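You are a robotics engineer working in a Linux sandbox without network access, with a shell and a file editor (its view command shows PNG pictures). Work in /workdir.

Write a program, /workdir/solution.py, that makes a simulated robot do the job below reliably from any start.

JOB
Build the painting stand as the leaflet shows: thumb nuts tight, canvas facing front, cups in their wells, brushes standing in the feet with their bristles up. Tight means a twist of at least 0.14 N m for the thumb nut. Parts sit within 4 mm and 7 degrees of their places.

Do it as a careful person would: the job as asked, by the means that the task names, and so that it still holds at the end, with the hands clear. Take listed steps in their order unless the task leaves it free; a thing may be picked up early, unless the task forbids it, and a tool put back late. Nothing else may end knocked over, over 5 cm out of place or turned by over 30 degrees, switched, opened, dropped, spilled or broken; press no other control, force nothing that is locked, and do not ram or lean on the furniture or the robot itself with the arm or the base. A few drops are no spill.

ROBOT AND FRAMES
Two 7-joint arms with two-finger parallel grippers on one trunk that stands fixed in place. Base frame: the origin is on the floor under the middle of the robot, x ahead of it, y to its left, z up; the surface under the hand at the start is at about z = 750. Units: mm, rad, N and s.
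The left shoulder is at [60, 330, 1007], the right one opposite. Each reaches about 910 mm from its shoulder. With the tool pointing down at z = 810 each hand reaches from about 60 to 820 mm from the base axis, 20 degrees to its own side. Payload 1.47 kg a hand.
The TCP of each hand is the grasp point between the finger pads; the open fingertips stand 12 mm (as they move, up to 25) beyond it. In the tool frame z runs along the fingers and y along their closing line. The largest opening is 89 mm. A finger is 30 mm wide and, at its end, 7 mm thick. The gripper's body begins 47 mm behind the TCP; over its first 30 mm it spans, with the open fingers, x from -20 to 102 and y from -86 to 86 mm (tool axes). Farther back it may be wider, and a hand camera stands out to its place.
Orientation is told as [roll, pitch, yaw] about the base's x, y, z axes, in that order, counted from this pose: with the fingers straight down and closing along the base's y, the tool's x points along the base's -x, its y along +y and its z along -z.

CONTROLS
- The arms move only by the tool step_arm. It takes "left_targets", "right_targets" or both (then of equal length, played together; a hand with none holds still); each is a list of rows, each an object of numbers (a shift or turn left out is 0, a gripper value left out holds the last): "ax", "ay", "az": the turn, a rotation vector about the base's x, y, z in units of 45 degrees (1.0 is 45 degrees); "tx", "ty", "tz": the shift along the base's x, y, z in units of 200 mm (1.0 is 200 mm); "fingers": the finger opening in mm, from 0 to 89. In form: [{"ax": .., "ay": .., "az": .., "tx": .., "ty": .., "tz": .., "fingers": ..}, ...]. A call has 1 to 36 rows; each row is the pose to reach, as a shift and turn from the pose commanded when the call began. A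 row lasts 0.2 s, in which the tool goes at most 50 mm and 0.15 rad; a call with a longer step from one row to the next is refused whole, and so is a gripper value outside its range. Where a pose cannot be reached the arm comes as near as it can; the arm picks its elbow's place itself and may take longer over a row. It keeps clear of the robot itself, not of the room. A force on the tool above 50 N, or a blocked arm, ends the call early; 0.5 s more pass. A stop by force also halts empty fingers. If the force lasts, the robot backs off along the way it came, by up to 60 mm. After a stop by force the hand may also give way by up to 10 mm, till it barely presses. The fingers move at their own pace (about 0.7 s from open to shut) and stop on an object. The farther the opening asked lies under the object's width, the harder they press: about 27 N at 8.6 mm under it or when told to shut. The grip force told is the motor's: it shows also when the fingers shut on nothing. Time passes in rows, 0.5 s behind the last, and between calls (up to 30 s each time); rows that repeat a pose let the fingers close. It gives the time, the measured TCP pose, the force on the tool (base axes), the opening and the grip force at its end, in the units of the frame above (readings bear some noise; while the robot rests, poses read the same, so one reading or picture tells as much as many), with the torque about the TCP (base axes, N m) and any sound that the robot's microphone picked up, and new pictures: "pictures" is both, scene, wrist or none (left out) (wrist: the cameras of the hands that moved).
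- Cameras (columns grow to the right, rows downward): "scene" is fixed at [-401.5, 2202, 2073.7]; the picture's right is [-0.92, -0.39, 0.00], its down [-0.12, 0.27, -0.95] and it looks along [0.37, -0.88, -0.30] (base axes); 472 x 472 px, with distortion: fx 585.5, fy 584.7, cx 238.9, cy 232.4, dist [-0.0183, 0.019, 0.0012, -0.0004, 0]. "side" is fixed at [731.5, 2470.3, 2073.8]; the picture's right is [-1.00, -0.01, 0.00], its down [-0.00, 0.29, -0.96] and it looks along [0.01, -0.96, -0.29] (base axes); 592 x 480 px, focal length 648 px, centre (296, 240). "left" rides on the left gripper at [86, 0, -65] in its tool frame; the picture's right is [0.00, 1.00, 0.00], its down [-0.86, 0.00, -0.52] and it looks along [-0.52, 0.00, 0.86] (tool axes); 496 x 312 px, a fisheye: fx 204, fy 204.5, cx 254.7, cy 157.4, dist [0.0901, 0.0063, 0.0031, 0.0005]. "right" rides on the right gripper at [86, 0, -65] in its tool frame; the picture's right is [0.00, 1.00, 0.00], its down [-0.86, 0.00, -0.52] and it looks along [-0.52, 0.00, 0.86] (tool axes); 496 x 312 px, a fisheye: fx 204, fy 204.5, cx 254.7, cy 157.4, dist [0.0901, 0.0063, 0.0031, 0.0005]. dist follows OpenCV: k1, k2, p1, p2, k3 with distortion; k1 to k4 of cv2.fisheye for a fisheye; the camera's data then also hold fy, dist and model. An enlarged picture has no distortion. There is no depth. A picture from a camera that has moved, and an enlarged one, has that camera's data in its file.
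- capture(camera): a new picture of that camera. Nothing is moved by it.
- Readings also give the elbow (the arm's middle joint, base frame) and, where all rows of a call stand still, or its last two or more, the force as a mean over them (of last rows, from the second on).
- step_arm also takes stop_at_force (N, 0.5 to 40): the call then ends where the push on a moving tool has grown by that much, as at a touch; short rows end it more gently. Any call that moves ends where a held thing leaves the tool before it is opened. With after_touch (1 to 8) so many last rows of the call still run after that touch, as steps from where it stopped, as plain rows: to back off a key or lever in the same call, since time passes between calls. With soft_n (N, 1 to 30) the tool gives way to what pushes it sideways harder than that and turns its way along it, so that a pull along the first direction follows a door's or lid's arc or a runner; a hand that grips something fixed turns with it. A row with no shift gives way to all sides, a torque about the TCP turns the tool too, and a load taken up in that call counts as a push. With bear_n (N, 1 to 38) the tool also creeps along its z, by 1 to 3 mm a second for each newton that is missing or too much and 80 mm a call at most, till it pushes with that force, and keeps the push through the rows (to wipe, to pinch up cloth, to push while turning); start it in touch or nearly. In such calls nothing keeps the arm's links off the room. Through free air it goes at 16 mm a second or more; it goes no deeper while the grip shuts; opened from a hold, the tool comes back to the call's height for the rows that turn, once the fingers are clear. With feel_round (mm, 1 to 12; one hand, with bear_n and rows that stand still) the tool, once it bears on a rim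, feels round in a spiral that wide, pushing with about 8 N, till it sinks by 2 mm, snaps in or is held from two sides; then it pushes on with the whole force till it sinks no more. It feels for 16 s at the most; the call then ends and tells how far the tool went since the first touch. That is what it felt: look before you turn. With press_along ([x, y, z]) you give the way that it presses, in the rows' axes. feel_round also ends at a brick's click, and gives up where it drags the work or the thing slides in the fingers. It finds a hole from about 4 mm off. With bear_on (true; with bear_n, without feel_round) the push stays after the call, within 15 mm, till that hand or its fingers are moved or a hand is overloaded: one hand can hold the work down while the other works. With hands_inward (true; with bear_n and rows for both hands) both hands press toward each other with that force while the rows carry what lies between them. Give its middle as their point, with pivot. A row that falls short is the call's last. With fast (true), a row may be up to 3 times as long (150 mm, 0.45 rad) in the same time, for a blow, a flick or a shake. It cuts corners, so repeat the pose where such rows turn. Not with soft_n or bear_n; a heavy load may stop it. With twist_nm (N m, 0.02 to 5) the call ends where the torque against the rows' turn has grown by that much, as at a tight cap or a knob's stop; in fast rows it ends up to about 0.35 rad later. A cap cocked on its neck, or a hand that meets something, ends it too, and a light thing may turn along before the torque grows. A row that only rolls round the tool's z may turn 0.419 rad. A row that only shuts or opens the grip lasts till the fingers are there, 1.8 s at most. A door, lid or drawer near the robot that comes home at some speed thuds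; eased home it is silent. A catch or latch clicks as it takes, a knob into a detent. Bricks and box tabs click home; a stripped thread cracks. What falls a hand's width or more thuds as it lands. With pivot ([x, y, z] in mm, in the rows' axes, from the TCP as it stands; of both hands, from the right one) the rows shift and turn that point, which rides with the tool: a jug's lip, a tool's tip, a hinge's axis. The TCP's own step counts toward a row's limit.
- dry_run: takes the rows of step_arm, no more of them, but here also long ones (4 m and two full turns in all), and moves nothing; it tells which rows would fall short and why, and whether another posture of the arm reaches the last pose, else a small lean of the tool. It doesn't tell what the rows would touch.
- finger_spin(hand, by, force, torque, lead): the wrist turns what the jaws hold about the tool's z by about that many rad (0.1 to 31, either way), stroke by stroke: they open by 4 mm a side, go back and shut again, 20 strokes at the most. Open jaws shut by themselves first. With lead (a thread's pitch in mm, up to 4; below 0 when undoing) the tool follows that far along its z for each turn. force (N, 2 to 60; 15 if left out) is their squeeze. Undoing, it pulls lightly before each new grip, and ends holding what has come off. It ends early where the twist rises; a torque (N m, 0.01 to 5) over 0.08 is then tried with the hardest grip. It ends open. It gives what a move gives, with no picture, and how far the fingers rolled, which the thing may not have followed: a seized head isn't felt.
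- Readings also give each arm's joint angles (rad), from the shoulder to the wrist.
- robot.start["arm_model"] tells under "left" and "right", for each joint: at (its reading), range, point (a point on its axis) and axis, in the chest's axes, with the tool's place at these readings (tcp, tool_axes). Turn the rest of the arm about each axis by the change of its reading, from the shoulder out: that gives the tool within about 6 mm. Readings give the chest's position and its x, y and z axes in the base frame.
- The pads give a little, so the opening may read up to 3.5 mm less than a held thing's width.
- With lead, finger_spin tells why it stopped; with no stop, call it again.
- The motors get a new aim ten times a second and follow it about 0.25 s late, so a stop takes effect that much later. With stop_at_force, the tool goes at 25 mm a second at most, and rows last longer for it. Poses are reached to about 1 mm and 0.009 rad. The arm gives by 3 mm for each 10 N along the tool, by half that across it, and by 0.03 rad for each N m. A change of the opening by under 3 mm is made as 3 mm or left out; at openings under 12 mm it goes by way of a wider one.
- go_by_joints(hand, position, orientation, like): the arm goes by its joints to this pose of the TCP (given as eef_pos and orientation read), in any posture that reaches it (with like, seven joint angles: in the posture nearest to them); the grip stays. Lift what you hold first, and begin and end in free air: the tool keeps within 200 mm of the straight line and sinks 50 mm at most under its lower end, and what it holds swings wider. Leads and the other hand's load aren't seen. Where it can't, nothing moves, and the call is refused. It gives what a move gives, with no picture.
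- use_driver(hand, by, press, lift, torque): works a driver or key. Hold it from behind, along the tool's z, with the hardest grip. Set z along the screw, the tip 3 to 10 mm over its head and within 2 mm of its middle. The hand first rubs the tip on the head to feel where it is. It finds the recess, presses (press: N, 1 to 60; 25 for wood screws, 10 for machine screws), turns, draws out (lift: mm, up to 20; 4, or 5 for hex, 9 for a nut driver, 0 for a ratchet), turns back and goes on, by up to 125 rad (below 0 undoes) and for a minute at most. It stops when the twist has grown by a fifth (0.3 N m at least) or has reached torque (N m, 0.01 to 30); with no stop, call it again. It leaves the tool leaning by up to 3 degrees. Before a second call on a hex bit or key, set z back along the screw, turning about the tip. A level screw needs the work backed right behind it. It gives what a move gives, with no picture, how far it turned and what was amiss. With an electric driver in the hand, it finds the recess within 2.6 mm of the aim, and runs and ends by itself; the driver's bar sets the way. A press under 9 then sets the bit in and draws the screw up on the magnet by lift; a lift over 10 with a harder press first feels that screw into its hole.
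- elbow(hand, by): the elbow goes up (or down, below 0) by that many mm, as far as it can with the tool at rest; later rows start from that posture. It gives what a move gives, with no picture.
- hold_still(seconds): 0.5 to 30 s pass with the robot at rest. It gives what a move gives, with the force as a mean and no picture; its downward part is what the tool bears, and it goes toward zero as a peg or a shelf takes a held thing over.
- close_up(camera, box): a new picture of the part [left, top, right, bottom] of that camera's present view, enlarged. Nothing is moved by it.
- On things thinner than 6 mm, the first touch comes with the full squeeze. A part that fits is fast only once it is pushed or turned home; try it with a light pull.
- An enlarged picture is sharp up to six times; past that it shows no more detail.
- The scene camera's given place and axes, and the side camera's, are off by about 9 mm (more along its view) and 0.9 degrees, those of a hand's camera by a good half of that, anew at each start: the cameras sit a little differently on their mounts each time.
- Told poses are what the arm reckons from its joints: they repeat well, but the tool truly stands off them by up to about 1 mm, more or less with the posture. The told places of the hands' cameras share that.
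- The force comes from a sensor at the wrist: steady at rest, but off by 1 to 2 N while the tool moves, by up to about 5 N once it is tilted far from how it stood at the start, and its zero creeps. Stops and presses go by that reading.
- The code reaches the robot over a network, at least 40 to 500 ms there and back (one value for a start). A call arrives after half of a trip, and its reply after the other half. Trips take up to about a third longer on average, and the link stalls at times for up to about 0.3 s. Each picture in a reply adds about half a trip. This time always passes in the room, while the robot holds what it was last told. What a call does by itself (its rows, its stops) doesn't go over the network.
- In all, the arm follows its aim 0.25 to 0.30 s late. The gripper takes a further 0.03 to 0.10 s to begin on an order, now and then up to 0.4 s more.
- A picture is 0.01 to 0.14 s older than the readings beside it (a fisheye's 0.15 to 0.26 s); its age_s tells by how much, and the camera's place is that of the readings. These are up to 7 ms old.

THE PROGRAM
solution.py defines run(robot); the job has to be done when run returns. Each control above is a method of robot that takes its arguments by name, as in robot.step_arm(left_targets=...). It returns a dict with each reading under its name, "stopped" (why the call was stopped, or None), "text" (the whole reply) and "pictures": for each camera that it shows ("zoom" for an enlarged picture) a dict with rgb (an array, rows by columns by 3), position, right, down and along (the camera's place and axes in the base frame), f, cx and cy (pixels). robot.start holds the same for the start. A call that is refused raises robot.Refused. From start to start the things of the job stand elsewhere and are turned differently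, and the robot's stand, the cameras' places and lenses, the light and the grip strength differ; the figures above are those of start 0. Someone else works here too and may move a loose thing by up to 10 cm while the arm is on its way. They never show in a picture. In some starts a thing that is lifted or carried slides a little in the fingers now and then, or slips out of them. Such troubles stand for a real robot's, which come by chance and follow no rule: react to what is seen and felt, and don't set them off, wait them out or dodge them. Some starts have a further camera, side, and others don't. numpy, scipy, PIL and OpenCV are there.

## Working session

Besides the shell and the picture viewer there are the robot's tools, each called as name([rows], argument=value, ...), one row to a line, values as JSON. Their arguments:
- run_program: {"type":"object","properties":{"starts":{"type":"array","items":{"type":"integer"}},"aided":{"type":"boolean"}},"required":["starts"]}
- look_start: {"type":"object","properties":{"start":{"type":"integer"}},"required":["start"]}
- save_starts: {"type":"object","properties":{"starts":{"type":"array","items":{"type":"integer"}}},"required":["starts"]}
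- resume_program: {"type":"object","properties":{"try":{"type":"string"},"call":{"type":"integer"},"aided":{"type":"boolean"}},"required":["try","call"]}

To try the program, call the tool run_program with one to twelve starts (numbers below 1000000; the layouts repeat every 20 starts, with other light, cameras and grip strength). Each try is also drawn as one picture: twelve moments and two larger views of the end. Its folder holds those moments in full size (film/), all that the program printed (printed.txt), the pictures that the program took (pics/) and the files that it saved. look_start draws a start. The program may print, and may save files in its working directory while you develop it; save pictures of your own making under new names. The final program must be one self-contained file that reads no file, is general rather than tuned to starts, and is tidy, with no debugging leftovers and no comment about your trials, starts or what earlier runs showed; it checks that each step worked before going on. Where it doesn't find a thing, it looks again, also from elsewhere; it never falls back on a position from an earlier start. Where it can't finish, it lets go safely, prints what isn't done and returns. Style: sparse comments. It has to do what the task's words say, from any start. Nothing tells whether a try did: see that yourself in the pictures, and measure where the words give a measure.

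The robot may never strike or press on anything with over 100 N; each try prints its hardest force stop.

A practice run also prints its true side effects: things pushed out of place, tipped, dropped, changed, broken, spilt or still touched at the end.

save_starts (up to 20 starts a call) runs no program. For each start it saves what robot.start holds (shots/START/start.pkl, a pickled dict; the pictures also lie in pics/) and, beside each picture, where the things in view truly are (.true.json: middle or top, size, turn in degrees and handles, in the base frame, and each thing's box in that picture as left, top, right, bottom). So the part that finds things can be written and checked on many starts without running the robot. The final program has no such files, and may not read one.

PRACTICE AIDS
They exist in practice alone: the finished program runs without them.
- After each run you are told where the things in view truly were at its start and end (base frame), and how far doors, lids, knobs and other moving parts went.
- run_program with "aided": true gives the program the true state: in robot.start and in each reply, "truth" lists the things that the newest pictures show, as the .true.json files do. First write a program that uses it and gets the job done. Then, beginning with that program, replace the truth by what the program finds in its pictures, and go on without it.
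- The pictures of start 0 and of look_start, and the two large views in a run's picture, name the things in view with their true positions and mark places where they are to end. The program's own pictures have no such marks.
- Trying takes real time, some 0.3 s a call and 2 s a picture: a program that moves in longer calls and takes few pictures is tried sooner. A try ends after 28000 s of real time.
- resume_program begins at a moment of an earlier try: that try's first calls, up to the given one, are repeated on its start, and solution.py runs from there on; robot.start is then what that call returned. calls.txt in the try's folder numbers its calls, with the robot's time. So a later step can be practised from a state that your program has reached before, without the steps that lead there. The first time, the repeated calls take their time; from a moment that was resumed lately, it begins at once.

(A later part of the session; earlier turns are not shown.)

```bash
cd /workdir && cat src/70_act.py
```

```text
# ---------------------------------------------------------------- handling

SWAY = 1.5, 0.005
LEAN, GIVE = 3.0, 0.18


class Lost(Trouble):
    """A part is not where it was thought to be."""

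    def __init__(self, part, how):
        super().__init__(f'the {part.kind.name} {how}')
        self.part = part


def check_grip(plan):
    arm = plan.arm
    if arm.width < plan.shut + 2:
        arm.load = None
        raise Lost(plan.part, 'is not between the fingers')


def take(plan):
    """Looks at the part once more from just before it, grips it and lifts it."""
    arm, part, rig = plan.arm, plan.part, plan.arm.rig
    if plan.giver:
        take(plan.giver)
        travel(arm.other, plan.giver.put)
        check_grip(plan.giver)
        part.inspected = measure(arm.other, part.place[None], False, 5)
        plan.start = part.T
    else:
        park(arm.other)
    travel(arm, plan.pick)
    open_up(arm)
    other_hand = hand_boxes(arm.other.width).at(arm.other.T)
    touch = apply(plan.start @ plan.grasp, tip_of(plan.width) * Z)
    views = arm.close_ups(np.r_[part.boxes.corners(), around(touch, 30)], around(touch, 22))
    sigma = (3, 3, 0.2, 0.001, 0.001, 0.03) if part.flat else (3, 3, 2, 0.03, 0.03, 0.03)
    body = Body(part.kind, plan.start, sigma, shaded=True)
    body.traces = fit([body], views, rig.blind(part) + other_hand + part.kind.props_at(plan.start), 5)
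    dev.draw('take', body.traces, views)
    dev.keep('take', (plan, views))
    dev.log('take', part.kind.name, twist_between(plan.start, body.T) * dev.K, body.score)
    if body.score < (0.35 if part.inspected else 0.6):
        part.sure = False
        raise Lost(part, 'is not where it was') if part.inspected or body.score < 0.3 else Trouble(f'the {part.kind.name} lies askew')
    part.T = plan.start = body.T
    at = part.T @ plan.grasp
    if hand_boxes(plan.width, GAPE).at(at).gap(Room(arm, [part]).things + other_hand) < -0.7:
        raise Trouble(f'there is no room to grip the {part.kind.name} there')
    arm.rows([pose(plan.pick_way) @ at] * 2, fingers=plan.width + GAPE)
    arm.move(pose(0.4 * plan.pick_way) @ at, 12)
    arm.move(at, stop_at_force=7)
    dev.log('down', 'stopped' if 'stopped in' in dev.text else None, twist_between(at, arm.T) * dev.K, arm.force)
    part.sure = part.inspected = False
    if norm(arm.T[:3, 3] - at[:3, 3]) > 2.5:
        arm.move(pose(plan.pick_way) @ at)
        raise Trouble(f'the fingers met something on their way to the {part.kind.name}')
    arm.grip(plan.shut)
    dev.log('gripped', arm.width, arm.force, arm.torque)
    if not plan.shut + 2 < arm.width < plan.width + 2.5:
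        arm.grip(max(arm.width, plan.width) + GAPE)
        arm.move(pose(plan.pick_way) @ at)
        raise Trouble(f'the fingers did not close on the {part.kind.name} as they should')
    arm.load, arm.hold = part, inv(arm.T) @ part.T
    arm.hold[1, 3] = inv(plan.grasp)[1, 3]
    part.flat = False
    if plan.giver:
        let_go(plan.giver)
        park(arm.other)
    else:
        arm.move(raised(arm.aim, part.lift), 15)
    dev.log('lifted', arm.width, arm.force, arm.torque)
    check_grip(plan)


def watch(arm, hosts, spots, postures):
    """Brings the other hand's camera to where it shows the spots best; tells whether it could."""
    rig, other = arm.rig, arm.other
    spot = spots.mean(0)
    eyes = spot + sphere_of_eyes((15, 30, 48), np.array([160, 230]) + 0.3 * norm(spots - spot).max())
    room = Room(other, postures=postures)
    eyes = eyes[room.boxes.distance(eyes).min(1) > 35]
    hand = hand_boxes(arm.width).at(arm.T)
    cost = norm(eyes - spot) / 150 + 0.001 * norm(eyes - other.chain.point[0])
    for group in ([arm.load], hosts):
        seen = sum(in_sight(p, spots, 30, eyes, rig.blind(p) + hand) for p in group)
        cost -= 1.5 * np.log((seen + 1) / (seen.max() + 1))
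    own = unit(spot - apply(arm.T, CAMERA[:3, 3]))
    ways = unit(spot - eyes)
    cost += 2 * (ways @ own) ** 2 + 1.5 * (unit(ways[:, :2]) @ own[:2]) ** 2
    return visit(other, vantages(other, spot, eyes, cost, room, spots))


def both_views(arm, groups, watched):
    views = arm.close_ups(*groups)
    if arm.station:
        arm.station.firm = True
    if watched:
        views += arm.other.close_ups(*groups)
        if arm.other.station:
            arm.other.station.firm = False
            arm.other.station.blind = blind_boxes(arm.other.width).at(arm.other.T) + hand_boxes(arm.width).at(arm.T)
    return views


def fit_with(rig, spots, shape, T, sigma, axes, views, blind, reach, firmly):
    """Fits a part together with the built parts near the spots, each of which is tied to those that it sits on.
    If firmly, the part stays at T till the rest has settled. Gives its body, and theirs by part."""
    parts = [p for p in rig.parts if p.built and p.boxes.distance(spots).min() < 70]
    for part in parts:
        parts += [host for host in part.hosts if host not in parts]
    stand = {p: Body(p.kind, p.T, p.kind.play, shaded=True) for p in parts}
    for part, body in stand.items():
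        body.ties = [(stand[host], inv(host.home) @ part.home) for host in part.hosts] or [(None, part.home)]
    blind = rig.blind(*blind, *parts)
    if firmly:
        fit([Body(shape, T, 0.004 * np.array(sigma), axes, True), *stand.values()], views, blind, reach, SWAY)
    body = Body(shape, T, sigma, axes, True)
    body.traces = fit([body, *stand.values()], views, blind, 1.3 if firmly else reach, SWAY)
    body.worth += 0.02 * firmly * body.count
    return body, stand


def shift_stand(rig, stand):
    """Takes these built parts to be where they were seen, and the others to sit as they should."""
    for part in sorted((p for p in rig.parts if p.built), key=lambda p: bool(p.hosts)):
        move = rig.beam.T @ inv(rig.beam.home) if part.hosts else np.eye(4)
        part.T = stand[part].T if part in stand else move @ part.home


def measure(arm, spots, watched, reach):
    """Finds how the held part sits in the fingers and where the stand is near the spots; tells whether it saw the part."""
    rig, part = arm.rig, arm.load
    groups = [around(spot, 22) for spot in spots] + [np.r_[part.boxes.corners(), around(spots.mean(0), 60)]]
    views = both_views(arm, groups, watched)
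    dev.keep('measure', (arm, spots, views, reach))
    shape = part.kind.scaled((arm.width / 16, 1, 1)) if part.kind.name == 'canvas' else part.kind
    play = (1, 0.2, 1, 0.002, 0.02, 0.002), arm.T[:3, :3]
    fits = [fit_with(rig, spots, shape, part.T, *play, views, [part], reach, True)]
    if fits[0][0].score < 0.88:
        fits.append(fit_with(rig, spots, shape, part.T, *play, views, [part], max(reach, 4), False))
    plain = max((held for held, _ in fits), key=lambda b: b.worth)
    if plain.score < 0.72:
        pads = arm.T @ pose((tip_of(arm.width) - 10) * Z)
        slides = ([pose((x, 0, z)) for x in (0, -7, 7) for z in (0, -7, 7)] + [spin(t * X) for t in (-0.1, 0.1)]
                  + [spin(t * Y) for t in (-0.4, -0.2, -0.08, 0.08, 0.2, 0.4)])
        poses = [pads @ slide @ inv(pads) @ part.T for slide in slides] + [raised(part.T, -far) for far in (14, 20)]
        rivals = [Body(shape, T, *play, True) for T in poses]
        for rival in rivals:
            fit([rival], views, rig.blind(part), 6)
        best = max(rivals, key=lambda b: (b.count > 0.6 * plain.count, b.worth))
        rival, stand = fit_with(rig, spots, shape, best.T, *play, views, [part], 3, False)
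        rival.worth -= 0.04 * rival.count + 8
        if rival.count > 0.6 * plain.count and rival.score > 0.5:
            fits.append((rival, stand))
    held, stand = max(fits, key=lambda f: f[0].worth)
    dev.draw('measure', held.traces, views, len(groups))
    dev.log('measure', [round(float(f[0].score), 2) for f in fits], *[f'{p.kind.name} {(twist_between(p.T, b.T) * dev.K).round(1)} {b.score:.2f}' for p, b in [(part, held), *stand.items()]], (views[-1].station.sway * dev.K).round(1) if watched else '')
    shift_stand(rig, stand)
    if held.score > 0.4:
        part.T, arm.hold = held.T, inv(arm.T) @ held.T
    return held.score > 0.4


def sink(arm, depth, marks, force):
    """Lowers the tool by the depth or till it meets something, slowly near the marks where it may."""
    steps = [0.0]
    while steps[-1] < depth:
        free = min((mark - 3.5 - steps[-1] for mark in marks if mark + 3.5 > steps[-1]), default=0)
        steps.append(min(steps[-1] + np.clip(free, 0.8, 10), depth))
    arm.rest()
    return arm.rows([raised(arm.aim, -step) for step in steps[1:]], stop_at_force=force)


def feel(arm, radius, twist, zero):
    """Leans lightly on the held part and leads it round a slow spiral, twisting it a little, till it sinks.
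    zero is the force that is read in free air."""
    start, centre, top, t, path = arm.aim, arm.load.place.copy(), arm.T[2, 3], 0.0, []
    while (r := 0.5 + 0.14 * t) < radius:
        move = pose(centre + (r * np.cos(t), r * np.sin(t), 0), turn(twist * np.sin(0.8 * len(path)) * Z))
        path.append(move @ pose(-centre) @ start)
        t += 0.42 / r
    for piece in [path[k:k + 4] for k in range(0, len(path), 4)] + [between(path[-1], start, 0.5)]:
        arm.rows([raised(T, arm.aim[2, 3] - T[2, 3]) for T in piece], bear_n=max(LEAN + zero[2], 1), press_along=[0, 0, -1])
        dev.log('   feel', arm.T[:3, 3] - start[:3, 3], arm.force - zero)
        if arm.T[2, 3] < top - 2.5:
            break
    arm.rest()
    arm.move(pose(GIVE * (arm.force - zero)) @ arm.aim)


def let_go(plan):
    arm = plan.arm
    if arm.width < plan.width + GAPE - 3:
        arm.grip(plan.width + GAPE)
    arm.load = None
    arm.move(pose(plan.put_way) @ arm.aim, 12)
    open_up(arm)


def free_spots(rig, part, T):
    """Poses like T at which the part would rest on a clear piece of the board, the handiest first."""
    others = Boxes.join([rig.props] + [p.boxes for p in rig.parts if p is not part])
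    flat = laid_flat(part.kind, T, rig.middle[2])
    poses = np.array([pose(np.r_[rig.middle[:2] + (x, y) - flat[:2, 3], 0]) @ flat
                      for x in range(-100, 101, 20) for y in range(-380, 381, 20)])
    corners = placed(part.kind.solid, poses).corners().reshape(len(poses), -1, 3)[..., :2] - rig.middle[:2]
    gaps = gaps_at(part.kind.solid, poses, others, 60).min(1)
    cost = norm(poses[:, :2, 3] - (450, 0)) / 6 - gaps
    cost[(gaps < 14) | (np.abs(corners) > (118, 405)).any((1, 2))] = np.inf
    while np.isfinite(cost).any():
        best = poses[cost.argmin()]
        apart = norm(poses[:, :2, 3] - best[:2, 3])
        cost += np.where(apart < 50, np.inf, np.maximum(300 - apart, 0) / 4)
        yield best


def set_down(plan):
    """Puts the held part on the board at the plan's goal."""
    arm, part, rig = plan.arm, plan.part, plan.arm.rig
    travel(arm, plan.put)
    check_grip(plan)
    measure(arm, part.place[None], False, 5)
    arm.move(raised(plan.goal, 6) @ inv(arm.hold))
    sink(arm, 9, [6], 3)
    let_go(plan)
    views = arm.close_ups(np.r_[part.boxes.corners(), around(part.place, 30)])
    body = settled(part.kind, laid_flat(part.kind, part.T, rig.middle[2]), views, rig.blind(part), 5, None, FLAT)
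    dev.draw('set_down', body.traces, views)
    dev.log('set down', twist_between(plan.goal, body.T) * dev.K, body.score)
    part.T, part.flat, part.sure = body.T, True, body.score > 0.6


def put_aside(plan):
    """Takes the held part away from the stand and lays it on the board."""
    arm, part, rig = plan.arm, plan.part, plan.arm.rig
    check_grip(plan)
    if plan.stroke and norm(part.place[:2] - plan.goal[:2, 3]) < 30:
        arm.move(raised(arm.aim, max(plan.goal[2, 3] + plan.stroke + HOVER - part.place[2], 0)), 8)
    park(arm.other)
    room, like = Room(arm, [part], []), plan.goal if plan.giver else plan.start
    for drop, yaw in itertools.product((0, 6, 14), (0, 90, -90, 180)):
        for goal in itertools.islice(free_spots(rig, part, spin(yaw * DEG * Z) @ like), 8):
            aside = Plan(arm, part, plan.start, inv(arm.hold), plan.width, raised(goal, drop), 0.0)
            if aside.can_put(room, arm.q):
                return set_down(aside)
    raise Trouble(f'there is no place to put the {part.kind.name} down')


def unload(plan):
    """Lowers the held part right where it is till it touches, and lets go."""
    arm = plan.arm
    sink(arm, 400, [500], 4)
    plan.put_way, plan.part.sure = 45 * unit(Z - arm.T[:3, 2]), False
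    let_go(plan)
```

```bash
cd /workdir && cat src/75_shift.py
```

```text
# ---------------------------------------------------------------- parts that lie awkwardly

FIST = hand_boxes(0)
FIST_ROOM = np.where(np.arange(len(FIST)) < 4, 1.5, 5)
CLASP, DRAG = 9.0, 4.0


@contextlib.contextmanager
def imagined(part, T):
    real, part.T = part.T, T
    try:
        yield
    finally:
        part.T = real


def resting_poses(rig, part):
    """Poses in which the part can rest on the free board, the upright ones first."""
    kind, ups = part.kind, []
    size = kind.high - kind.low
    for up in (Z, X, -X, Y, -Y, -Z):
        steady = size[up == 0].min() > 0.1 * abs(size @ up)
        if steady and not any(S[:3, :3] @ up @ other > 0.99 for S in kind.turns for other in ups):
            ups.append(up)
            way = kind.way(up_to(up))
            spots = [free_spots(rig, part, spin((yaw * DEG - np.arctan2(way[1], way[0])) * Z) @ up_to(up))
                     for yaw in ((0,) if kind.round and up[2] else (90, 0, 270, 180, 45, 135))]
            yield from itertools.islice((T for T in itertools.chain(*itertools.zip_longest(*spots)) if T is not None),
                                        6 if len(spots) == 1 else 12)


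def detour(rig, part, goal, stroke):
    """A plan to set the part down where and how it can be taken anew for its seat; or None."""
    for stop in resting_poses(rig, part):
        with imagined(part, stop):
            onward = best_plan(rig, part, goal, stroke)
        if onward and (plan := best_plan(rig, part, stop) or best_plan(rig, part, raised(stop, 6))):
            return plan
    return None


def free_grasps(part, T, lifts, things, fancy):
    """A varied choice of the grasps for which there is room with the part at T, the best first: poses, widths, costs."""
    grasps, widths, middles, base = grasps_of(part.kind)
    turns = np.array(part.kind.turns[::max(len(part.kind.turns) // 4, 1)])
    held = turns[:, None] @ grasps
    costs = (base + leaning(T @ turns, grasps) + fancy(held, middles @ turns[:, :3, :3].transpose(0, 2, 1))).ravel()
    held, widths = held.reshape(-1, 4, 4), np.tile(widths, len(turns))
    for lift in lifts:
        k = np.nonzero(costs < 20)[0]
        costs[k] += hand_costs(raised(T @ held[k], lift), widths[k], things) / len(lifts)
    k = np.argsort(costs)[:(costs < 20).sum()]
    depths = (held[k, :3, 3] * held[k, :3, 2]).sum(1)
    keys = np.c_[held[k, :3, :3].reshape(-1, 9) / 0.5, held[k, :3, 3] / 25, depths / 2.5].round()
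    k = k[np.sort(np.unique(keys, axis=0, return_index=True)[1])[:300]]
    return held[k], widths[k], costs[k]


def can_meet(giver, plan, rooms):
    """Finds a pose in the air at which the part can change hands; tells whether there is one."""
    rig, both = plan.arm.rig, (giver, plan)
    apart = apply(giver.grasp, -120 * Z) - apply(plan.grasp, -120 * Z)
    across = spin(-giver.arm.side * 90 * DEG * X) @ up_to(unit(apart))
    places = np.array([pose((x, 0, rig.middle[2] + z), turn(t * DEG * Y)) @ across
                       for x, z in ((rig.middle[0] - 40, 380), (420, 340)) for t in range(0, 360, 45)])
    costs = sum(reachable(p.arm, places @ p.grasp, rooms[p.arm], p.arm.q)[1].min(1) for p in both)
    for T in places[np.argsort(costs)[:min(np.isfinite(costs).sum(), 4)]]:
        giver.goal = plan.start = T
        giver.put_way, plan.pick_way = (-45 * (T @ p.grasp)[:3, 2] for p in both)
        giver.put = posture_for(rooms[giver.arm], [T @ giver.grasp, pose(giver.put_way) @ T @ giver.grasp], giver.pick)
        plan.pick = posture_for(rooms[plan.arm], [pose(plan.pick_way) @ T @ plan.grasp, T @ plan.grasp], plan.put)
        if giver.put is not None and plan.pick is not None:
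            body = Boxes.join([plan.part.kind.solid] + [hand_boxes(OPEN).at(p.grasp) for p in both]).at(T)
            if body.gap(rooms[plan.arm].things) > 20 and Room(plan.arm, [plan.part], [giver.put]).links(plan.pick[None])[0] > 12:
                return True
    return False


def handover(rig, part, goal, stroke):
    """A plan in which one hand picks the part up and passes it to the other for its seat; or None."""
    rooms = {arm: Room(arm, [part], []) for arm in rig.arms}
    things = rooms[rig.arms[0]].things
    picks, widths, costs = free_grasps(part, part.T, (0, LIFT), things, lambda *_: 0)
    puts = free_grasps(part, goal, np.linspace(0, stroke, int(stroke / 45) + 2), things, part.kind.fancy)
    pairs = []
    for grasp, width, cost in zip(*puts) if len(picks) else ():
        taker = Boxes.join(hand_boxes(width, GAPE).at(grasp @ pose(-back * Z)) for back in (0, 15, 30, 45))
        total = cost + costs + hand_costs(picks, widths, taker.grown(0.8))
        pairs += [(total[k], picks[k], widths[k], grasp, width) for k in np.argsort(total)[:3] if np.isfinite(total[k])]
    for (cost, *pair), arm in itertools.product(sorted(pairs, key=lambda p: p[0])[:40], nearest_first(rig, part.place)):
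        giver = Plan(arm, part, part.T, *pair[:2], None, 0.0)
        plan = Plan(arm.other, part, None, *pair[2:], goal, stroke)
        if giver.can_pick(rooms[arm]) and plan.can_put(rooms[plan.arm], plan.arm.q) and can_meet(giver, plan, rooms):
            plan.giver, plan.cost = giver, cost
            return plan
    return None


def rollers(part, out, frames):
    """Tool poses that keep the side of the shut fingers flat against the end that faces out, and turn with it."""
    for share, camera in itertools.product((0.35, 0.28, 0.43, 0.2, 0.5, 0.58), (-1, 1)):
        along = unit(cross(out, cross(out, (1 - share) * frames[0, 2, :3] + share * frames[-1, 2, :3])))
        yield frames @ pose(out * (part.kind.high + 15.5) + (2.5 - tip_of(0)) * along,
                            np.c_[camera * out, cross(along, camera * out), along])


def pivots(part, out, frames):
    """Tool poses that keep a corner of the shut fingers against the end that faces out, and let it turn."""
    way = unit(frames[0, :3, :3] @ out * (1, 1, 0))
    for tilt, yaw in itertools.product((0, 20, -20), (165, 195, 15, -15)):
        R = turn(tilt * DEG * way) @ turn(11 * DEG * cross(Z, way)) @ turn(yaw * DEG * Z) @ np.c_[way, cross(-Z, way), -Z]
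        tips = FIST[[0, 1]].corners() @ R.T
        yield np.array([pose(apply(T, out * part.kind.high) - tips[(tips @ way).argmin()] + 0.1 * abs(tilt) * Z, R) for T in frames])


def followed(room, paths):
    """Those of the shut hand's paths that the arm can go, each with its postures."""
    for poses in paths:
        poses = np.array([raised(poses[0], LIFT), *poses, raised(poses[-1], 2 * LIFT)])
        if (gaps_at(FIST.grown((3, 0, 0)), poses, room.things, 6) > FIST_ROOM).all():
            q = posture_for(room, list(poses), room.arm.q)
            if q is not None:
                yield poses[1:-1], room.arm.chain.follow(poses, q[None])[0][0]


def clasp_plan(rig, part):
    """How both hands can clasp a canvas that lies flat, too wide for one hand, and roll it up on edge:
    its poses, its axis, and per arm the tool's poses and the first posture. Or None."""
    kind, start = part.kind, part.T
    if kind.name != 'canvas' or abs(start[2, 0]) < 0.85:
        return None
    rooms = [Room(arm, [part], []) for arm in rig.arms]
    ways = [(axis, pose(shift * X) @ start @ spin(roll * DEG * axis)) for shift in (0, -40, 40)
            for axis in (Y, -Y, Z, -Z) for roll in (90, -90) if start[1, :3] @ axis > 0.2]
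    for axis, rolled in sorted(ways, key=lambda way: -round(way[1][2, 2])):
        rolled = laid_flat(kind, rolled, rig.ground(rolled[:3, 3]))
        frames = np.array([start] + through([start, raised(start, 35), raised(rolled, 25), rolled], 12))
        if gaps_at(kind.solid, frames[2:], rooms[0].things, 2).min() < 0.5:
            continue
        for styles in ((pivots, rollers), (rollers, pivots))[::-1 if part.place[1] > rig.middle[1] else 1]:
            left, right = (list(itertools.islice(followed(room, style(part, room.arm.side * axis, frames)), 3))
                           for room, style in zip(rooms, styles))
            for (A, p), (B, q) in itertools.product(left, right):
                if all(FIST.at(a).gap(FIST.at(b)) > 10 for a, b in zip(A, B)) and all(
                        Room(rig.arms[0], [part], [q[k]]).links(p[k, None])[0] > 8 for k in range(0, len(p), 2)):
                    return frames, axis, (A, B), (p[0], q[0])
    return None


def roll_over(rig, part):
    """Rolls the part up between both hands; tells whether there was a way to."""
    plan = clasp_plan(rig, part)
    if plan is None:
        return False
    frames, axis, paths, first = plan
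    way, right = part.T[:3, :3] @ axis, rig.arms[1]
    dev.log('roll', part.kind.name, part.place, frames[-1][2, :3], axis, *[p[k, :3, 2] for p in paths for k in (0, -1)])
    for arm in rig.arms:
        park(arm)
    for arm, q in zip(rig.arms, first):
        arm.grip(0)
        travel(arm, q)
    part.sure = part.flat = False
    for arm, poses in zip(rig.arms, paths):
        beside = pose(3 * arm.side * way) @ poses[0]
        arm.move(raised(beside, 20))
        arm.move(beside, stop_at_force=6)
        dev.log('beside', twist_between(beside, arm.T) * dev.K, arm.force)
    rows = {f'{arm.name}_targets': [row_for(part.T, T @ inv(poses[0]) @ part.T) for T in [poses[0]] * 8 + list(poses)]
            for arm, poses in zip(rig.arms, paths)}
    right.call('step_arm', **rows, pivot=(part.place - right.T[:3, 3]).tolist(), bear_n=CLASP, hands_inward=True)
    dev.log('rolled', *[twist_between(p[-1], a.T) * dev.K for a, p in zip(rig.arms, paths)], *[a.force for a in rig.arms], dev.text[:300])
    part.T = frames[-1]
    right.call('step_arm', **{f'{arm.name}_targets': [row_for(part.T, pose(far * arm.side * way) @ part.T) for far in (1, 2, 4, 7)]
                              for arm in rig.arms})
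    for arm in rig.arms:
        arm.aim = arm.T.copy()
        arm.move(raised(arm.aim, 2 * LIFT))
        open_up(arm)
    return True


def roomier(rig, part, things):
    """Level shifts that would slide the part to where it can be gripped, or else has more room; the best first."""
    shifts = np.array([far * np.array([np.cos(t), np.sin(t), 0]) for far in (25, 50, 90, 140) for t in np.arange(0, 360, 15) * DEG])
    corners = part.boxes.corners()
    floor = corners[:, 2].min()
    flat = part.kind.solid.at(laid_flat(part.kind, part.T, floor + 2))
    column = Boxes.join(flat.at(pose(z * Z)) for z in (0, 30, 60, 100))
    sides = things[(things.corners().reshape(-1, 8, 3)[..., 2].max(1) > floor + 4)]
    start = flat.gap(sides)
    costs = []
    for shift in np.r_[shifts, [np.zeros(3)]]:
        ends = corners + shift
        blocked = gaps_at(flat, np.array(between(np.eye(4), pose(shift), 8)), sides).min() < min(start, 2) - 0.5
        split = len({rig.ground(corner) for corner in ends}) > 1
        room = np.minimum(column.at(pose(shift)).gaps(sides, 60).reshape(4, -1).min(1), (25, 40, 60, 60)).mean()
        costs.append(np.inf if blocked or ends[:, 0].min() < min(corners[:, 0].min(), rig.middle[0] - TABLE_X + 15)
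                     else 15 * split - room + norm(shift) / 25 + norm(ends.mean(0)[:2] - (450, 0)) / 15)
    order = [k for k in np.argsort(costs[:-1])[:14] if np.isfinite(costs[k])]
    for k in order:
        with imagined(part, laid_flat(part.kind, pose(shifts[k]) @ part.T, max(map(rig.ground, corners + shifts[k])))):
            freed = best_plan(rig, part, part.T) or clasp_plan(rig, part)
        if freed:
            yield shifts[k]
    yield from (shifts[k] for k in order if costs[k] < costs[-1] - 3)


def fist_turns(way):
    """Turns of the shut hand, upright ones first, each with the lowest spot of its fingertips."""
    for tilt, bearing, yaw in itertools.product((0, 20, 40), range(0, 360, 45), (90, 270, 0, 180)):
        if tilt or not bearing:
            R = turn(tilt * DEG * turn(bearing * DEG * Z) @ way) @ turn(yaw * DEG * Z) @ np.c_[way, cross(-Z, way), -Z]
            ends = FIST[[0, 1]].corners() @ R.T
            yield R, ends[ends[:, 2] < ends[:, 2].min() + 0.5].mean(0)


def on_top(rig, part, shift):
    """Tool poses that put the shut fingertips on top of the part."""
    way = part.kind.way(part.T) * np.ptp(part.boxes.corners() @ part.kind.way(part.T))
    for offset in (0, 0.25, -0.25, 0.42, -0.42) if norm(way) > 60 else (0,):
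        spots = part.place + offset * way + np.arange(80, -40, -0.5)[:, None] * Z
        for spot in spots[part.boxes.distance(spots).min(1) < 1.5][:1]:
            yield from (pose(spot - tip, R) for R, tip in fist_turns(unit(way)))


def behind(rig, part, shift):
    """Tool poses that put the shut fingertips on the ground just behind the part."""
    spots = part.place - np.arange(170, 0, -3)[:, None] * unit(shift)
    spots[:, 2] = [max(map(rig.ground, around(spot, 12))) + 1.5 for spot in spots]
    for R, tip in fist_turns(unit(shift)):
        poses = np.array([pose(spot - tip, R) for spot in spots])
        near = gaps_at(FIST, poses, part.boxes, 4).min(1) < 3
        if near.any() and not near[0]:
            yield poses[near.argmax() - 1]


def slide(rig, part):
    """Slides the part with shut fingers to where it has more room; tells whether there was a way to.
    Pushing it from behind and drawing it along from on top take turns."""
    rooms = [Room(arm, [part], []) for arm in nearest_first(rig, part.place)]
    things = rooms[0].things
    rig.slides += 1
    for shift in roomier(rig, part, things):
        for touches in (behind, on_top) if rig.slides % 2 else (on_top, behind):
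            free = np.array(list(touches(rig, part, shift))).reshape(-1, 4, 4)
            stroke = shift + 5 * unit(shift) * (touches is behind)
            for step in [LIFT * Z, stroke + LIFT * Z, *np.linspace(0 * Z, stroke, 6)]:
                free = free[(gaps_at(FIST, pose(step) @ free, things, 6) > FIST_ROOM).all(1)]
            for at, room in itertools.product(free[:16], rooms):
                arm = room.arm
                q = posture_for(room, [raised(at, LIFT), at, pose(stroke) @ at, pose(stroke + LIFT * Z) @ at], arm.q)
                if q is not None:
                    dev.log('drag', part.kind.name, arm.name, part.place, shift, at[:3, 2], touches.__name__)
                    rub(arm, q, stroke)
                    part.T = pose(shift) @ part.T
                    part.sure = part.flat = False
                    return True
    return False


def rub(arm, q, stroke):
    """Comes down from that posture with shut fingers till they touch, and leads them lightly along the stroke."""
    park(arm.other)
    arm.grip(0)
    travel(arm, q)
    arm.rest()
    zero = arm.force
    sink(arm, LIFT + 8, [LIFT - 10, LIFT - 4, LIFT + 3], 2.5)
    dev.log('touched', arm.T[:3, 3], arm.force - zero)
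    arm.rows([arm.aim] * 2 + between(arm.aim, pose(stroke) @ arm.aim, 4), bear_n=max(DRAG + zero[2], 1), press_along=[0, 0, -1])
    dev.log('dragged', arm.T[:3, 3], arm.force - zero)
    arm.move(pose(LIFT * Z - 2 * unit(stroke)) @ arm.aim, 15)
    open_up(arm)
```

```bash
cd /workdir && cat src/80_job.py
```

```text
# ---------------------------------------------------------------- the job

class Seat:
    """A place in the stand. Its part comes down into it from the first of the levels and can catch at each of them;
    it first meets its hosts at the spots. The fingers leave it to slide the last of the way, the drop, by itself.
    A shaky part can be knocked out again till the keeper's part is in."""

    def __init__(self, rig, title, place, hosts, levels, spots, drop=0.0):
        self.rig, self.title, self.kind = rig, title, KIT[title.split()[-1]]
        self.place, self.hosts, self.levels, self.stroke = np.array(place, float), hosts, levels, levels[0]
        self.spots, self.drop, self.attempts = np.array(spots, float), drop, 0
        self.part = self.keeper = None
        self.screwed, self.shaky = self.kind.name == 'nut', self.kind.name in ('canvas', 'washer', 'cup', 'brush')
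        self.slack = 0 if self.screwed else np.clip(levels[-1] - 4, 0, 12)

    @property
    def nominal(self):
        return self.rig.beam.home @ pose(self.place)

    @property
    def parts(self):
        return [host.part for host in self.hosts]

    def frame(self, lift=0.0):
        """The part's pose that far over the seat, as the hosts really stand."""
        entry = raised(self.nominal, self.stroke)
        spots = apply(entry, self.spots)
        moves = [host.part.T @ inv(host.nominal) for host in self.hosts]
        real = np.array([apply(move, spot) for move, spot in zip(itertools.cycle(moves), spots)])
        yaw = turn_of(moves[0])[2]
        if len(moves) > 1:
            yaw = cross(unit(spots[0] - spots[1]), unit(real[0] - real[1]))[2]
        entry = nudged(entry, np.r_[0, 0, 0, 0, 0, 0 if self.kind.round else yaw])
        return pose((real - apply(entry, self.spots)).mean(0) + (lift - self.stroke) * Z) @ entry

    def height(self, part):
        return part.place[2] - self.frame()[2, 3]

    def is_under(self, part, within=8):
        return norm(part.place[:2] - self.frame()[:2, 3]) < within and self.height(part) > -5

    def take_in(self, part):
        self.part, part.built, part.home, part.hosts = part, True, self.nominal, self.parts
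        shift_stand(self.rig, {})


def leaflet(rig):
    """The seats in the leaflet's order."""
    sides = {'left': 1, 'right': -1}
    base = Seat(rig, 'beam', (0, 0, 0), [], [0], [])
    base.part = rig.beam

    def pair(name, x, y, z, hosts, *more):
        return [Seat(rig, f'{side} {name}', (x, s * y, z), [host], *more) for (side, s), host in zip(sides.items(), hosts)]

    def on_posts(name, x, z, levels, bottom):
        return Seat(rig, name, (x, 0, z), posts, levels, [(-x, s * POST_Y, bottom) for s in sides.values()])

    feet = pair('foot', 0, FOOT_Y, 13, [base] * 2, [32, 19.7, 12], [(-24, 0, -13), (24, 0, -13)])
    posts = pair('post', 0, POST_Y, 117, [base] * 2, [26], [(0, 0, -111)])
    blocks = pair('block', 0, POST_Y, 47, posts, [196, 174], [(0, 0, -15)])
    ledge = on_posts('ledge', -5.5, 69, [166, 144], -7)
    canvas = Seat(rig, 'canvas', (-17, 0, 118), [ledge], [8], [(0, 66, -50), (0, -66, -50)])
    clamp = on_posts('clamp', -12.5, 170, [65, 43, 5], -7)
    rail = on_posts('rail', 0, 212, [22], -6)
    mast = Seat(rig, 'mast', (0, 0, 126), [rail], [212, 171, 70, 26], [(0, 0, -120)])
    washers = pair('washer', 0, POST_Y, 220, posts, [10], [(0, 0, -2)], 3.0)
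    nuts = pair('nut', 0, POST_Y, 229.5, posts, [6], [(0, 0, -7.5)])
    cups = pair('cup', -6, WELL_Y, 82, [ledge] * 2, [8], [(0, 0, -14)])
    brushes = pair('brush', BRUSH_X, FOOT_Y, 70, feet, [21], [(0, 0, -65)])
    for seat, keeper in zip([canvas, *washers], [clamp, *nuts]):
        seat.keeper = keeper
    return [*feet, *posts, *blocks, ledge, canvas, clamp, rail, mast, *washers, *nuts, *cups, *brushes]


OVER, PUSH, TWIST, ATTEMPTS = 3.0, 2.8, 0.22, 8


def line_up(plan, seat, lift, watched, reach):
    """Brings the held part to that height over its seat, as exactly as the arm allows."""
    arm, part = plan.arm, plan.part
    for allowed in (0.5, 0.5, 1.5, 1.5, 2.5):
        measure(arm, apply(raised(part.T, -2), seat.spots), watched, reach)
        wanted, reach = seat.frame(lift), 1.5
        miss, askew_by = apply(wanted, seat.spots) - apply(part.T, seat.spots), twist_between(part.T, wanted)[3:]
        dev.log('off', miss.ravel(), askew_by * 1e3)
        tilt = norm(askew_by[:2 if part.kind.round else 3]) / 0.012
        off = max(norm(miss[:, :2]).max(), 0.5 * tilt)
        if off > 0.5:
            release_height(plan, seat)
            if tilt < 1 and norm(np.ptp(miss[:, :2], axis=0)) < 0.6:
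                wanted = pose(miss.mean(0)) @ part.T
            arm.shift(wanted @ inv(arm.hold), **({'stop_at_force': 5} if off > 3 else {}))
            check_grip(plan)
        if off < allowed:
            return
    raise Trouble(f'the {part.kind.name} can not be lined up with its place')


def release_height(plan, seat):
    """How near to its seat the hand can bring the part, the way that it holds it."""
    arm = plan.arm
    hand, things = hand_boxes(plan.width, GAPE).at(inv(arm.hold)), Room(arm).things
    for lift in np.arange(seat.drop, seat.slack + 0.1):
        if hand.at(seat.frame(lift)).gap(things) > (-0.5 if lift + 1 > seat.slack else 0.5):
            return lift
    raise Trouble(f'the {seat.kind.name} has slid too far in the fingers')


def bring_over(plan, seat):
    """Carries the part to just over its seat, with the other hand watching; tells whether that hand does."""
    arm = plan.arm
    travel(arm, plan.put)
    check_grip(plan)
    measure(arm, apply(seat.frame(seat.stroke + HOVER / 2), seat.spots), False, 5)
    seated = seat.frame(release_height(plan, seat)) @ inv(arm.hold)
    arm.move(seat.frame(seat.stroke + HOVER / 2) @ inv(arm.hold), 15, stop_at_force=6)
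    check_grip(plan)
    arm.move(seat.frame(seat.stroke + 5) @ inv(arm.hold), 2, stop_at_force=4)
    path = arm.chain.follow(through([arm.T, seated, pose(plan.put_way) @ seated]), arm.q[None])[0][0]
    watched = watch(arm, seat.parts, apply(seat.frame(seat.stroke), seat.spots), [arm.q, *path])
    dev.log('watched', watched, arm.other.T[:3, 3], arm.other.T[:3, 2])
    check_grip(plan)
    line_up(plan, seat, seat.stroke + 5, watched, 3)
    return watched


def push_home(plan, seat, watched):
    """Lowers the part into its seat; where it catches, it is felt in, or looked at and set right.
    Tells whether it went as far as the hand can take it."""
    arm, part = plan.arm, plan.part
    arm.rest()
    best, fruitless, zero = np.inf, 0, arm.force
    while fruitless < 7:
        height, home = seat.height(part), seat.stroke - 1 if seat.screwed else release_height(plan, seat)
        depth = height - home + (OVER if seat.screwed or not home else 0)
        stopped = sink(arm, depth, [height - level for level in seat.levels + [home]], PUSH + 0.3 * fruitless)
        check_grip(plan)
        left = seat.height(part) - home
        dev.log('descent', bool(stopped), 'left', left, 'home', float(home), arm.force - zero, arm.torque)
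        best, fruitless = min(best, left), 0 if left < best - 3 else fruitless + 1
        if left < 1.5 or fruitless > 0 and left + home < min(seat.slack, 5):
            return left < 1.5
        if fruitless % 2 == 0:
            feel(arm, 1.5 + 0.25 * fruitless, 0.2 / max(norm(seat.spots[0, :2]), 24), zero)
            dev.log('wiggled', seat.height(part) - home, arm.force - zero)
        else:
            arm.move(raised(arm.aim, 2.5))
            line_up(plan, seat, seat.height(part), watched, 3)
    raise Trouble(f'the {seat.title} does not go in')


def tighten(plan, seat):
    """Screws the held nut down; tells whether it got tight."""
    arm = plan.arm
    park(arm.other)
    while seat.height(plan.part) > -4:
        reply = arm.call('finger_spin', hand=arm.name, by=25.0, torque=TWIST, lead=1.0)
        arm.aim = arm.T.copy()
        dev.log('spun', reply['stopped'], seat.height(plan.part), arm.width, reply['text'][-700:], list(reply))
        if reply['stopped']:
            return 'torque asked' in reply['stopped']
    return False


def sits_in(seat, part, views):
    """Whether the views show the part in its seat. If they show it near by, it is taken to be there."""
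    rig = seat.rig
    spots, look = apply(seat.frame(), seat.spots), ((2, 2, 3, 0.02, 0.02, 0.02), None, views, [part])
    dev.keep('after', (seat, part, views))
    fits = [fit_with(rig, spots, part.kind, seat.frame(), *look, 3, True)]
    if fits[0][0].score < 0.85:
        fits += [fit_with(rig, spots, part.kind, T, *look, 6, False) for T in (seat.frame(), part.T)]
    body, stand = max(fits, key=lambda f: f[0].worth)
    dev.draw('after', body.traces, views)
    if body.score > 0.45:
        shift_stand(rig, stand)
        part.T = body.T
    off = twist_between(seat.frame(), body.T)
    dev.log('after', seat.title, off * dev.K, [round(float(f[0].score), 2) for f in fits], [round(float(b.score), 2) for b in stand.values()], apply(inv(rig.beam.T), part.place))
    return body.score > 0.45 and norm(off[:2]) < 3.6 and -OVER < off[2] < 2.5 and norm(off[3:5 if part.kind.round else 6]) < 5 * DEG


def build_in(plan, seat):
    arm, part, watched = plan.arm, plan.part, False
    take(plan)
    if part.lift:
        watched = bring_over(plan, seat)
        home = push_home(plan, seat, watched)
    if seat.screwed:
        home, watched = tighten(plan, seat), False
    let_go(plan)
    if seat.screwed and not home:
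        raise Trouble(f'the {seat.title} does not get tight')
    groups = np.r_[part.boxes.corners(), around(part.place, 35)], around(apply(part.T, seat.spots).mean(0), 45)
    if not (home and sits_in(seat, part, both_views(arm, groups, watched))
            or sits_in(seat, part, close_looks(seat.rig, part))):
        raise Trouble(f'the {seat.title} does not sit in its place')
    seat.take_in(part)


def find_again(seat, part):
    """Looks for a part that is not where it was: in its seat if it was last over that, else all around."""
    rig, last = seat.rig, part.T
    if seat.is_under(part, 30):
        for lift in [0] + [level for level in seat.levels if 8 < level < seat.height(part) + 3]:
            part.T = seat.frame(lift)
            if inspect(rig, part):
                return
    rig.parts.remove(part)
    near = np.clip(last[:3, 3], rig.middle - (110, 420, 0), rig.middle + (150, 420, 0))
    dev.log('search', part.kind.name, near)
    search(rig, [part.kind], [[near + 110 * Y, near - 110 * Y], *whole_table(rig)])


def loose_parts(seat):
    """The loose parts that would suit the seat, once it is sure how each of them lies."""
    rig, kind = seat.rig, seat.kind
    for _ in range(4):
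        parts = [p for p in rig.parts if p.kind is kind and not p.built]
        if not parts and not search(rig, [kind], whole_table(rig)):
            seat.attempts = max(seat.attempts, ATTEMPTS - 1)
            break
        for part in parts:
            if not part.sure and not inspect(rig, part):
                find_again(seat, part)
        parts = [p for p in rig.parts if p.kind is kind and not p.built]
        if parts and all(p.sure for p in parts):
            return [p for p in parts if seat.is_under(p)] or parts
    raise Trouble(f'no loose {kind.name} is to be found')


def choose(seat, parts):
    """The best plan for one of the parts: to the seat, or else to a spot where it can be taken anew.
    None if a part had to be rolled over or slid clear first."""
    rig, goal, stroke = seat.rig, seat.frame(seat.drop), seat.stroke - seat.drop
    for part in parts:
        part.lift = LIFT
        if seat.is_under(part):
            threaded = seat.screwed and seat.height(part) < seat.stroke - 1 and part.T[2, 2] > 0.99
            part.lift = 0 if threaded else max(LIFT, seat.stroke - seat.height(part) + HOVER)
    plans = [plan for part in parts if (plan := best_plan(rig, part, goal, stroke, seat.spots))]
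    if plans:
        return min(plans, key=lambda plan: plan.cost)
    liftable = [part for part in parts if best_plan(rig, part, part.T)]
    for way, part in itertools.product((detour, handover), liftable):
        if plan := way(rig, part, goal, stroke):
            return plan
    for part in liftable:
        for stop in itertools.islice(free_spots(rig, part, part.T), 4):
            if norm(stop[:3, 3] - part.place) > 40 and (plan := best_plan(rig, part, stop)):
                return plan
    if any(way(rig, part) for way, part in itertools.product((roll_over, slide), parts)):
        return None
    parts[0].sure = False
    raise Trouble(f'the {seat.kind.name} can not be gripped where it lies')


def attempt(seat):
    """One go at building a part into the seat; tells whether it went without trouble."""
    plan = None
    try:
        parts = loose_parts(seat)
        if seat.is_under(parts[0]) and not seat.screwed and sits_in(seat, parts[0], close_looks(seat.rig, parts[0])):
            seat.take_in(parts[0])
            return True
        plan = choose(seat, parts)
        dev.plan(plan)
        if plan and plan.stroke:
            build_in(plan, seat)
        elif plan:
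            take(plan)
            set_down(plan)
        return True
    except Trouble as trouble:
        print(f'{seat.title}: {trouble}')
        dev.log('TROUBLE', seat.title, trouble)
        with noted():
            recover(seat, plan, trouble)
        return False


@contextlib.contextmanager
def noted():
    """Tells of a trouble and goes on."""
    try:
        yield
    except Trouble as trouble:
        print(f'Trouble: {trouble}.')
        dev.log('TROUBLE noted', trouble)


def recover(seat, plan, trouble):
    """Gets the hands empty and clear, and finds a part that has got lost."""
    lost = isinstance(trouble, Lost)
    if plan and not lost:
        plan.part.failed.append((plan.arm, plan.start @ plan.grasp))
    for holder in filter(None, (plan, plan and plan.giver)):
        try:
            if holder.arm.load:
                put_aside(holder)
                lost = False
        except Lost:
            lost = True
        except Trouble:
            unload(holder)
    for arm in seat.rig.arms:
        open_up(arm)
        if isinstance(trouble, NoWay):
            with contextlib.suppress(NoWay):
                park(arm)
    if lost:
        find_again(seat, plan.part)


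def review(seat):
    """Looks whether the part still sits in the seat, and counts it as loose again if not."""
    part = seat.part
    seat.part, part.built, part.sure = None, False, False
    if not any(sits_in(seat, part, close_looks(seat.rig, part, count)) for count in (1, 2)):
        raise Trouble(f'the {seat.title} has left its place')
    seat.take_in(part)


def build(seats):
    """Fills the seats in their order. After a mishap it looks at the parts that nothing holds yet."""
    while seat := next((seat for seat in seats if seat.part is None), None):
        if seat.attempts >= ATTEMPTS:
            raise Trouble(f'the {seat.title} could not be built in')
        dev.log('=====', seat.title)
        seat.attempts += 1
        if not attempt(seat):
            for built in seats:
                if built.part and built.shaky and not (built.keeper and built.keeper.part):
                    with noted():
                        review(built)
        dev.keep(seat.title.replace(' ', '_'), (seat.rig, seats))


def run(robot):
    dev.robot = robot = dev.wrap(robot)
    rig, seats = Rig(robot), []
    try:
        first = find_beam(rig)
        seats = leaflet(rig)
        calibrate(first)
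        calibrate(first.other)
        find_leaflet(rig)
        search(rig, STOCK, whole_table(rig), wary=False)
        rig.furnish()
        build(seats)
    except Trouble as trouble:
        print(f'Stopped: {trouble}.')
        dev.log('STOPPED', trouble)
    for arm in rig.arms:
        with noted():
            park(arm)
    undone = [seat.title for seat in seats if seat.part is None]
    print('The stand is built.' if seats and not undone else f'Not done: {", ".join(undone) or "all of it"}.')
```

```bash
cd /workdir && cat build.py dev.py t_all.sh sub.py && cat h2.py && cat off.py
```

```text
"""python3 build.py [final | extra.py]"""
import sys,glob,re
arg=sys.argv[1] if len(sys.argv)>1 else ''
s=''.join(open(f).read() for f in sorted(glob.glob('/workdir/src/*.py')))
if arg=='final':
    s=''.join(l for l in s.splitlines(True) if not re.match(r'\s*dev\.',l))
else:
    s+='\n\n'+open('/workdir/dev.py').read()+('\n\n'+open(arg).read() if arg else '')
open(sys.argv[2] if len(sys.argv)>2 else '/workdir/solution.py','w').write(s)
import pickle, time, os
from PIL import Image
np.set_printoptions(precision=2, suppress=True, linewidth=200)
class Dev:
    verbose = 0
    K = (1, 1, 1, 1e3, 1e3, 1e3)
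    def __init__(s):
        s.calls = 0; s.clock = 0; s.n = 0; s.t0 = time.time(); s.file = 'log.txt'; s.text = ''
    def log(s, *a, level=0):
        if level > s.verbose: return
        t = ' '.join(('%.2f' % x if isinstance(x, float) else str(x)) for x in a)
        t = '[%d %.0fs c%.0f] %s' % (s.calls, s.clock, time.process_time(), t)
        if s.file is None: print(t)
        else: open(s.file, 'a').write(t + '\n')
    def plan(s, plan):
        if plan: s.log('plan', plan.part.kind.name, plan.arm.name, 'HAND' if plan.giver else 'direct' if plan.stroke else 'DETOUR', 'cost', float(plan.cost), 'tip', apply(plan.grasp, tip_of(plan.width) * Z).round(), 'w', float(plan.width), 'pick z', (plan.start @ plan.grasp)[:3, 2], 'put z', (plan.goal @ plan.grasp)[:3, 2], 'x', (plan.goal @ plan.grasp)[:3, 0], 'up', plan.start[2, :3], plan.goal[2, :3])
    def wrap(s, robot):
        class R:
            start, Refused = robot.start, robot.Refused
            def __getattr__(r, name):
                def f(**k):
                    s.calls += 1
                    try: reply = getattr(robot, name)(**k)
                    except robot.Refused as e:
                        s.log('REFUSED', name, e, {a: np.round(b, 2).tolist() for a, b in k.items() if a in ('position', 'orientation', 'like')}); raise
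                    s.clock = reply.get('clock', s.clock); s.text = reply.get('text', '')
                    opts = {a: b for a, b in k.items() if not a.endswith('targets') and a not in ('like',)}
                    if s.file: open('texts.txt', 'a').write('#%d %s %s\n%s\n' % (s.calls, name, opts, s.text if name not in ('capture', 'close_up') else ''))
                    return reply
                return f
        return R()
    def draw(s, name, traces, views, cols=4):
        ims = []
        for v in views:
            im = np.ascontiguousarray(v.rgb).copy()
            for t in traces:
                if t.view is v:
                    m = t.misses()[0]; ok = ((np.abs(m) < np.maximum(1.3, .25 * t.scale)[:, None]) * t.merit).max(1) > 0.15
                    for (x, y), o in zip(v.project(apply(t.body.T, t.P)), ok):
                        cv2.circle(im, (int(x * 16), int(y * 16)), 16, (0, 255, 0) if o else (255, 0, 255), -1, cv2.LINE_AA, 4)
            ims.append(im[::-1, ::-1])
        if not ims: return
        cols = min(cols, len(ims)); h = max(i.shape[0] for i in ims)
        M = np.zeros((-(-len(ims) // cols) * h, cols * 496, 3), np.uint8)
        for k, i in enumerate(ims): M[k // cols * h:k // cols * h + i.shape[0], k % cols * 496:k % cols * 496 + i.shape[1]] = i
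        Image.fromarray(M).save('d%04d_%s.jpg' % (s.calls, name), quality=88)
    def keep(s, name, thing):
        class P(pickle.Pickler):
            def persistent_id(p, o):
                if isinstance(o, Kind): return ('kind', o.name)
                if isinstance(o, np.ndarray) and o.dtype == np.uint8 and o.ndim == 3: return ('jpg', cv2.imencode('.jpg', o[..., ::-1], [1, 97, cv2.IMWRITE_JPEG_SAMPLING_FACTOR, cv2.IMWRITE_JPEG_SAMPLING_FACTOR_444])[1].tobytes())
                if isinstance(o, Trace): return ('none', '')
                if type(o).__name__ == 'R': return ('robot', '')
                if isinstance(o, type) and globals().get(o.__name__) is o: return ('class', o.__name__)
        if s.file: P(open('k%04d_%s.pkl' % (s.calls, name), 'wb')).dump(thing)
    def load(s, path, robot=None):
        class U(pickle.Unpickler):
            def persistent_load(u, p): return None if p[0] == 'none' else np.ascontiguousarray(cv2.imdecode(np.frombuffer(p[1], np.uint8), 1)[..., ::-1]) if p[0] == 'jpg' else KIT[p[1]] if p[0] == 'kind' else globals()[p[1]] if p[0] == 'class' else robot
        return U(open(path, 'rb')).load()
dev = Dev()
Rig.sheet = None; Rig.slides = 0; Rig.bed = property(lambda s: s.__dict__.get('bed') or s.hiding[slice(0, 6)], lambda s, v: s.__dict__.update(bed=v)); Plan.giver = None

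ATTEMPTS = 6
_build = build
def build(seats):
    seats = list(seats)
    while True:
        try: return _build(seats)
        except Trouble as t:
            dev.log('STOPPED', t)
            bad = [next(s for s in seats if s.part is None)]
            for s in seats:
                if any(h in bad for h in s.hosts): bad.append(s)
            seats = [s for s in seats if s not in bad]
(python3 t_rec.py 0 1 2 3 4 5 6 7 8 9 > /tmp/a.txt 2>&1 & python3 t_rec.py 10 11 12 13 14 15 16 17 18 19 > /tmp/b.txt 2>&1; wait); cat /tmp/a.txt /tmp/b.txt
def sub(f,a,b,n=1):
    s=open('/workdir/src/'+f).read(); assert s.count(a)==n,(f,a,s.count(a))
    open('/workdir/src/'+f,'w').write(s.replace(a,b))
def between(f,a,b,new):
    s=open('/workdir/src/'+f).read(); i=s.index(a); j=s.index(b,i+1) if b else len(s)
    open('/workdir/src/'+f,'w').write(s[:i]+new+s[j:])
START=int(os.getcwd().split('start')[-1].split('/')[0]) if 'start' in os.getcwd() else 0
RNG=np.random.default_rng(START+int(time.time())%100000)
P_DROP=0.35
_build_in,_travel=build_in,travel
dev.drop=None; dev.dropped=set()
def build_in(plan,seat):
    dev.drop=None
    if seat.title not in dev.dropped and plan.part.lift and not plan.giver:
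        dev.dropped.add(seat.title)
        if RNG.random()<{'canvas':1,'cup':.8,'nut':.6}.get(seat.kind.name,P_DROP): dev.drop=plan
    try: return _build_in(plan,seat)
    finally: dev.drop=None
def travel(arm,goal):
    plan=dev.drop
    if not(plan and arm.load): return _travel(arm,goal)
    dev.drop=None
    room=Room(arm); path=route(arm,goal,room,20) or route(arm,goal,room,8)
    if path is None: return _travel(arm,goal)
    L=0 if RNG.random()<0.2 else RNG.uniform(60,330)
    qs=np.concatenate([np.linspace(a,b,40) for a,b in zip([arm.q]+path,path)])
    Ts=arm.chain.forward(qs)[0]; s=np.r_[0,np.cumsum(norm(np.diff(Ts[:,:3,3],axis=0)))]
    L=min(L,s[-1]); k=np.searchsorted(s,L); k0=np.searchsorted(s,max(L-70,0))
    if k0>2: _travel(arm,qs[k0])
    poses=through([arm.aim,*Ts[k0+1:k+1:max((k-k0)//2,1)]],40)[-30:] if k>k0 else []
    poses=list(poses)+[poses[-1] if len(poses) else arm.aim]*3
    try:
        rows=[row_for(arm.aim,T,plan.width+12 if i>=len(poses)-5 else None) for i,T in enumerate(poses)]
        arm.call('step_arm',**{arm.name+'_targets':rows})
    except Trouble: arm.grip(plan.width+12)
    arm.aim=arm.T.copy(); arm.rest(); arm.grip(plan.shut)
    dev.log('DROP',plan.part.kind.name,'L',float(L),'at',plan.part.place.round(),'w',arm.width)
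    raise Trouble('dropped on purpose')
import os,sys,types,json,glob
os.environ['OMP_NUM_THREADS']=os.environ['OPENBLAS_NUM_THREADS']='1'
os.system('python3 /workdir/build.py "" /tmp/sol%d.py'%os.getpid());exec(compile(open('/tmp/sol%d.py'%os.getpid()).read(),'/tmp/sol%d.py'%os.getpid(),'exec'))
dev.file=None
K=(1,1,1,1e3,1e3,1e3)
NAMES={'canvas clamp':'clamp','canvas ledge':'ledge','cross foot':'foot','head rail':'rail','height block':'block','middle mast':'mast','oil dipper cup':'cup','short detail brush':'brush','small landscape canvas':'canvas','thick washer':'washer','upright post':'post'}
def truth(i):
    seen={}
    for f in glob.glob(f'/workdir/shots/{i%20}/pics/*.true.json'):
        for t in json.load(open(f))['things']: seen[(NAMES.get(t['name'],t['name']),tuple(t['centre']))]=t
    out=[(n,np.array(c,float)) for n,c in seen]
    b=[c for n,c in out if n=='ledge'][0]+(33,-295,-7)
    return out+[('beam',b),('brush',b+(-111,0,10))]
def offline(i): return Rig(types.SimpleNamespace(start=pickle.load(open(f'/workdir/shots/{i}/start.pkl','rb'))))
```

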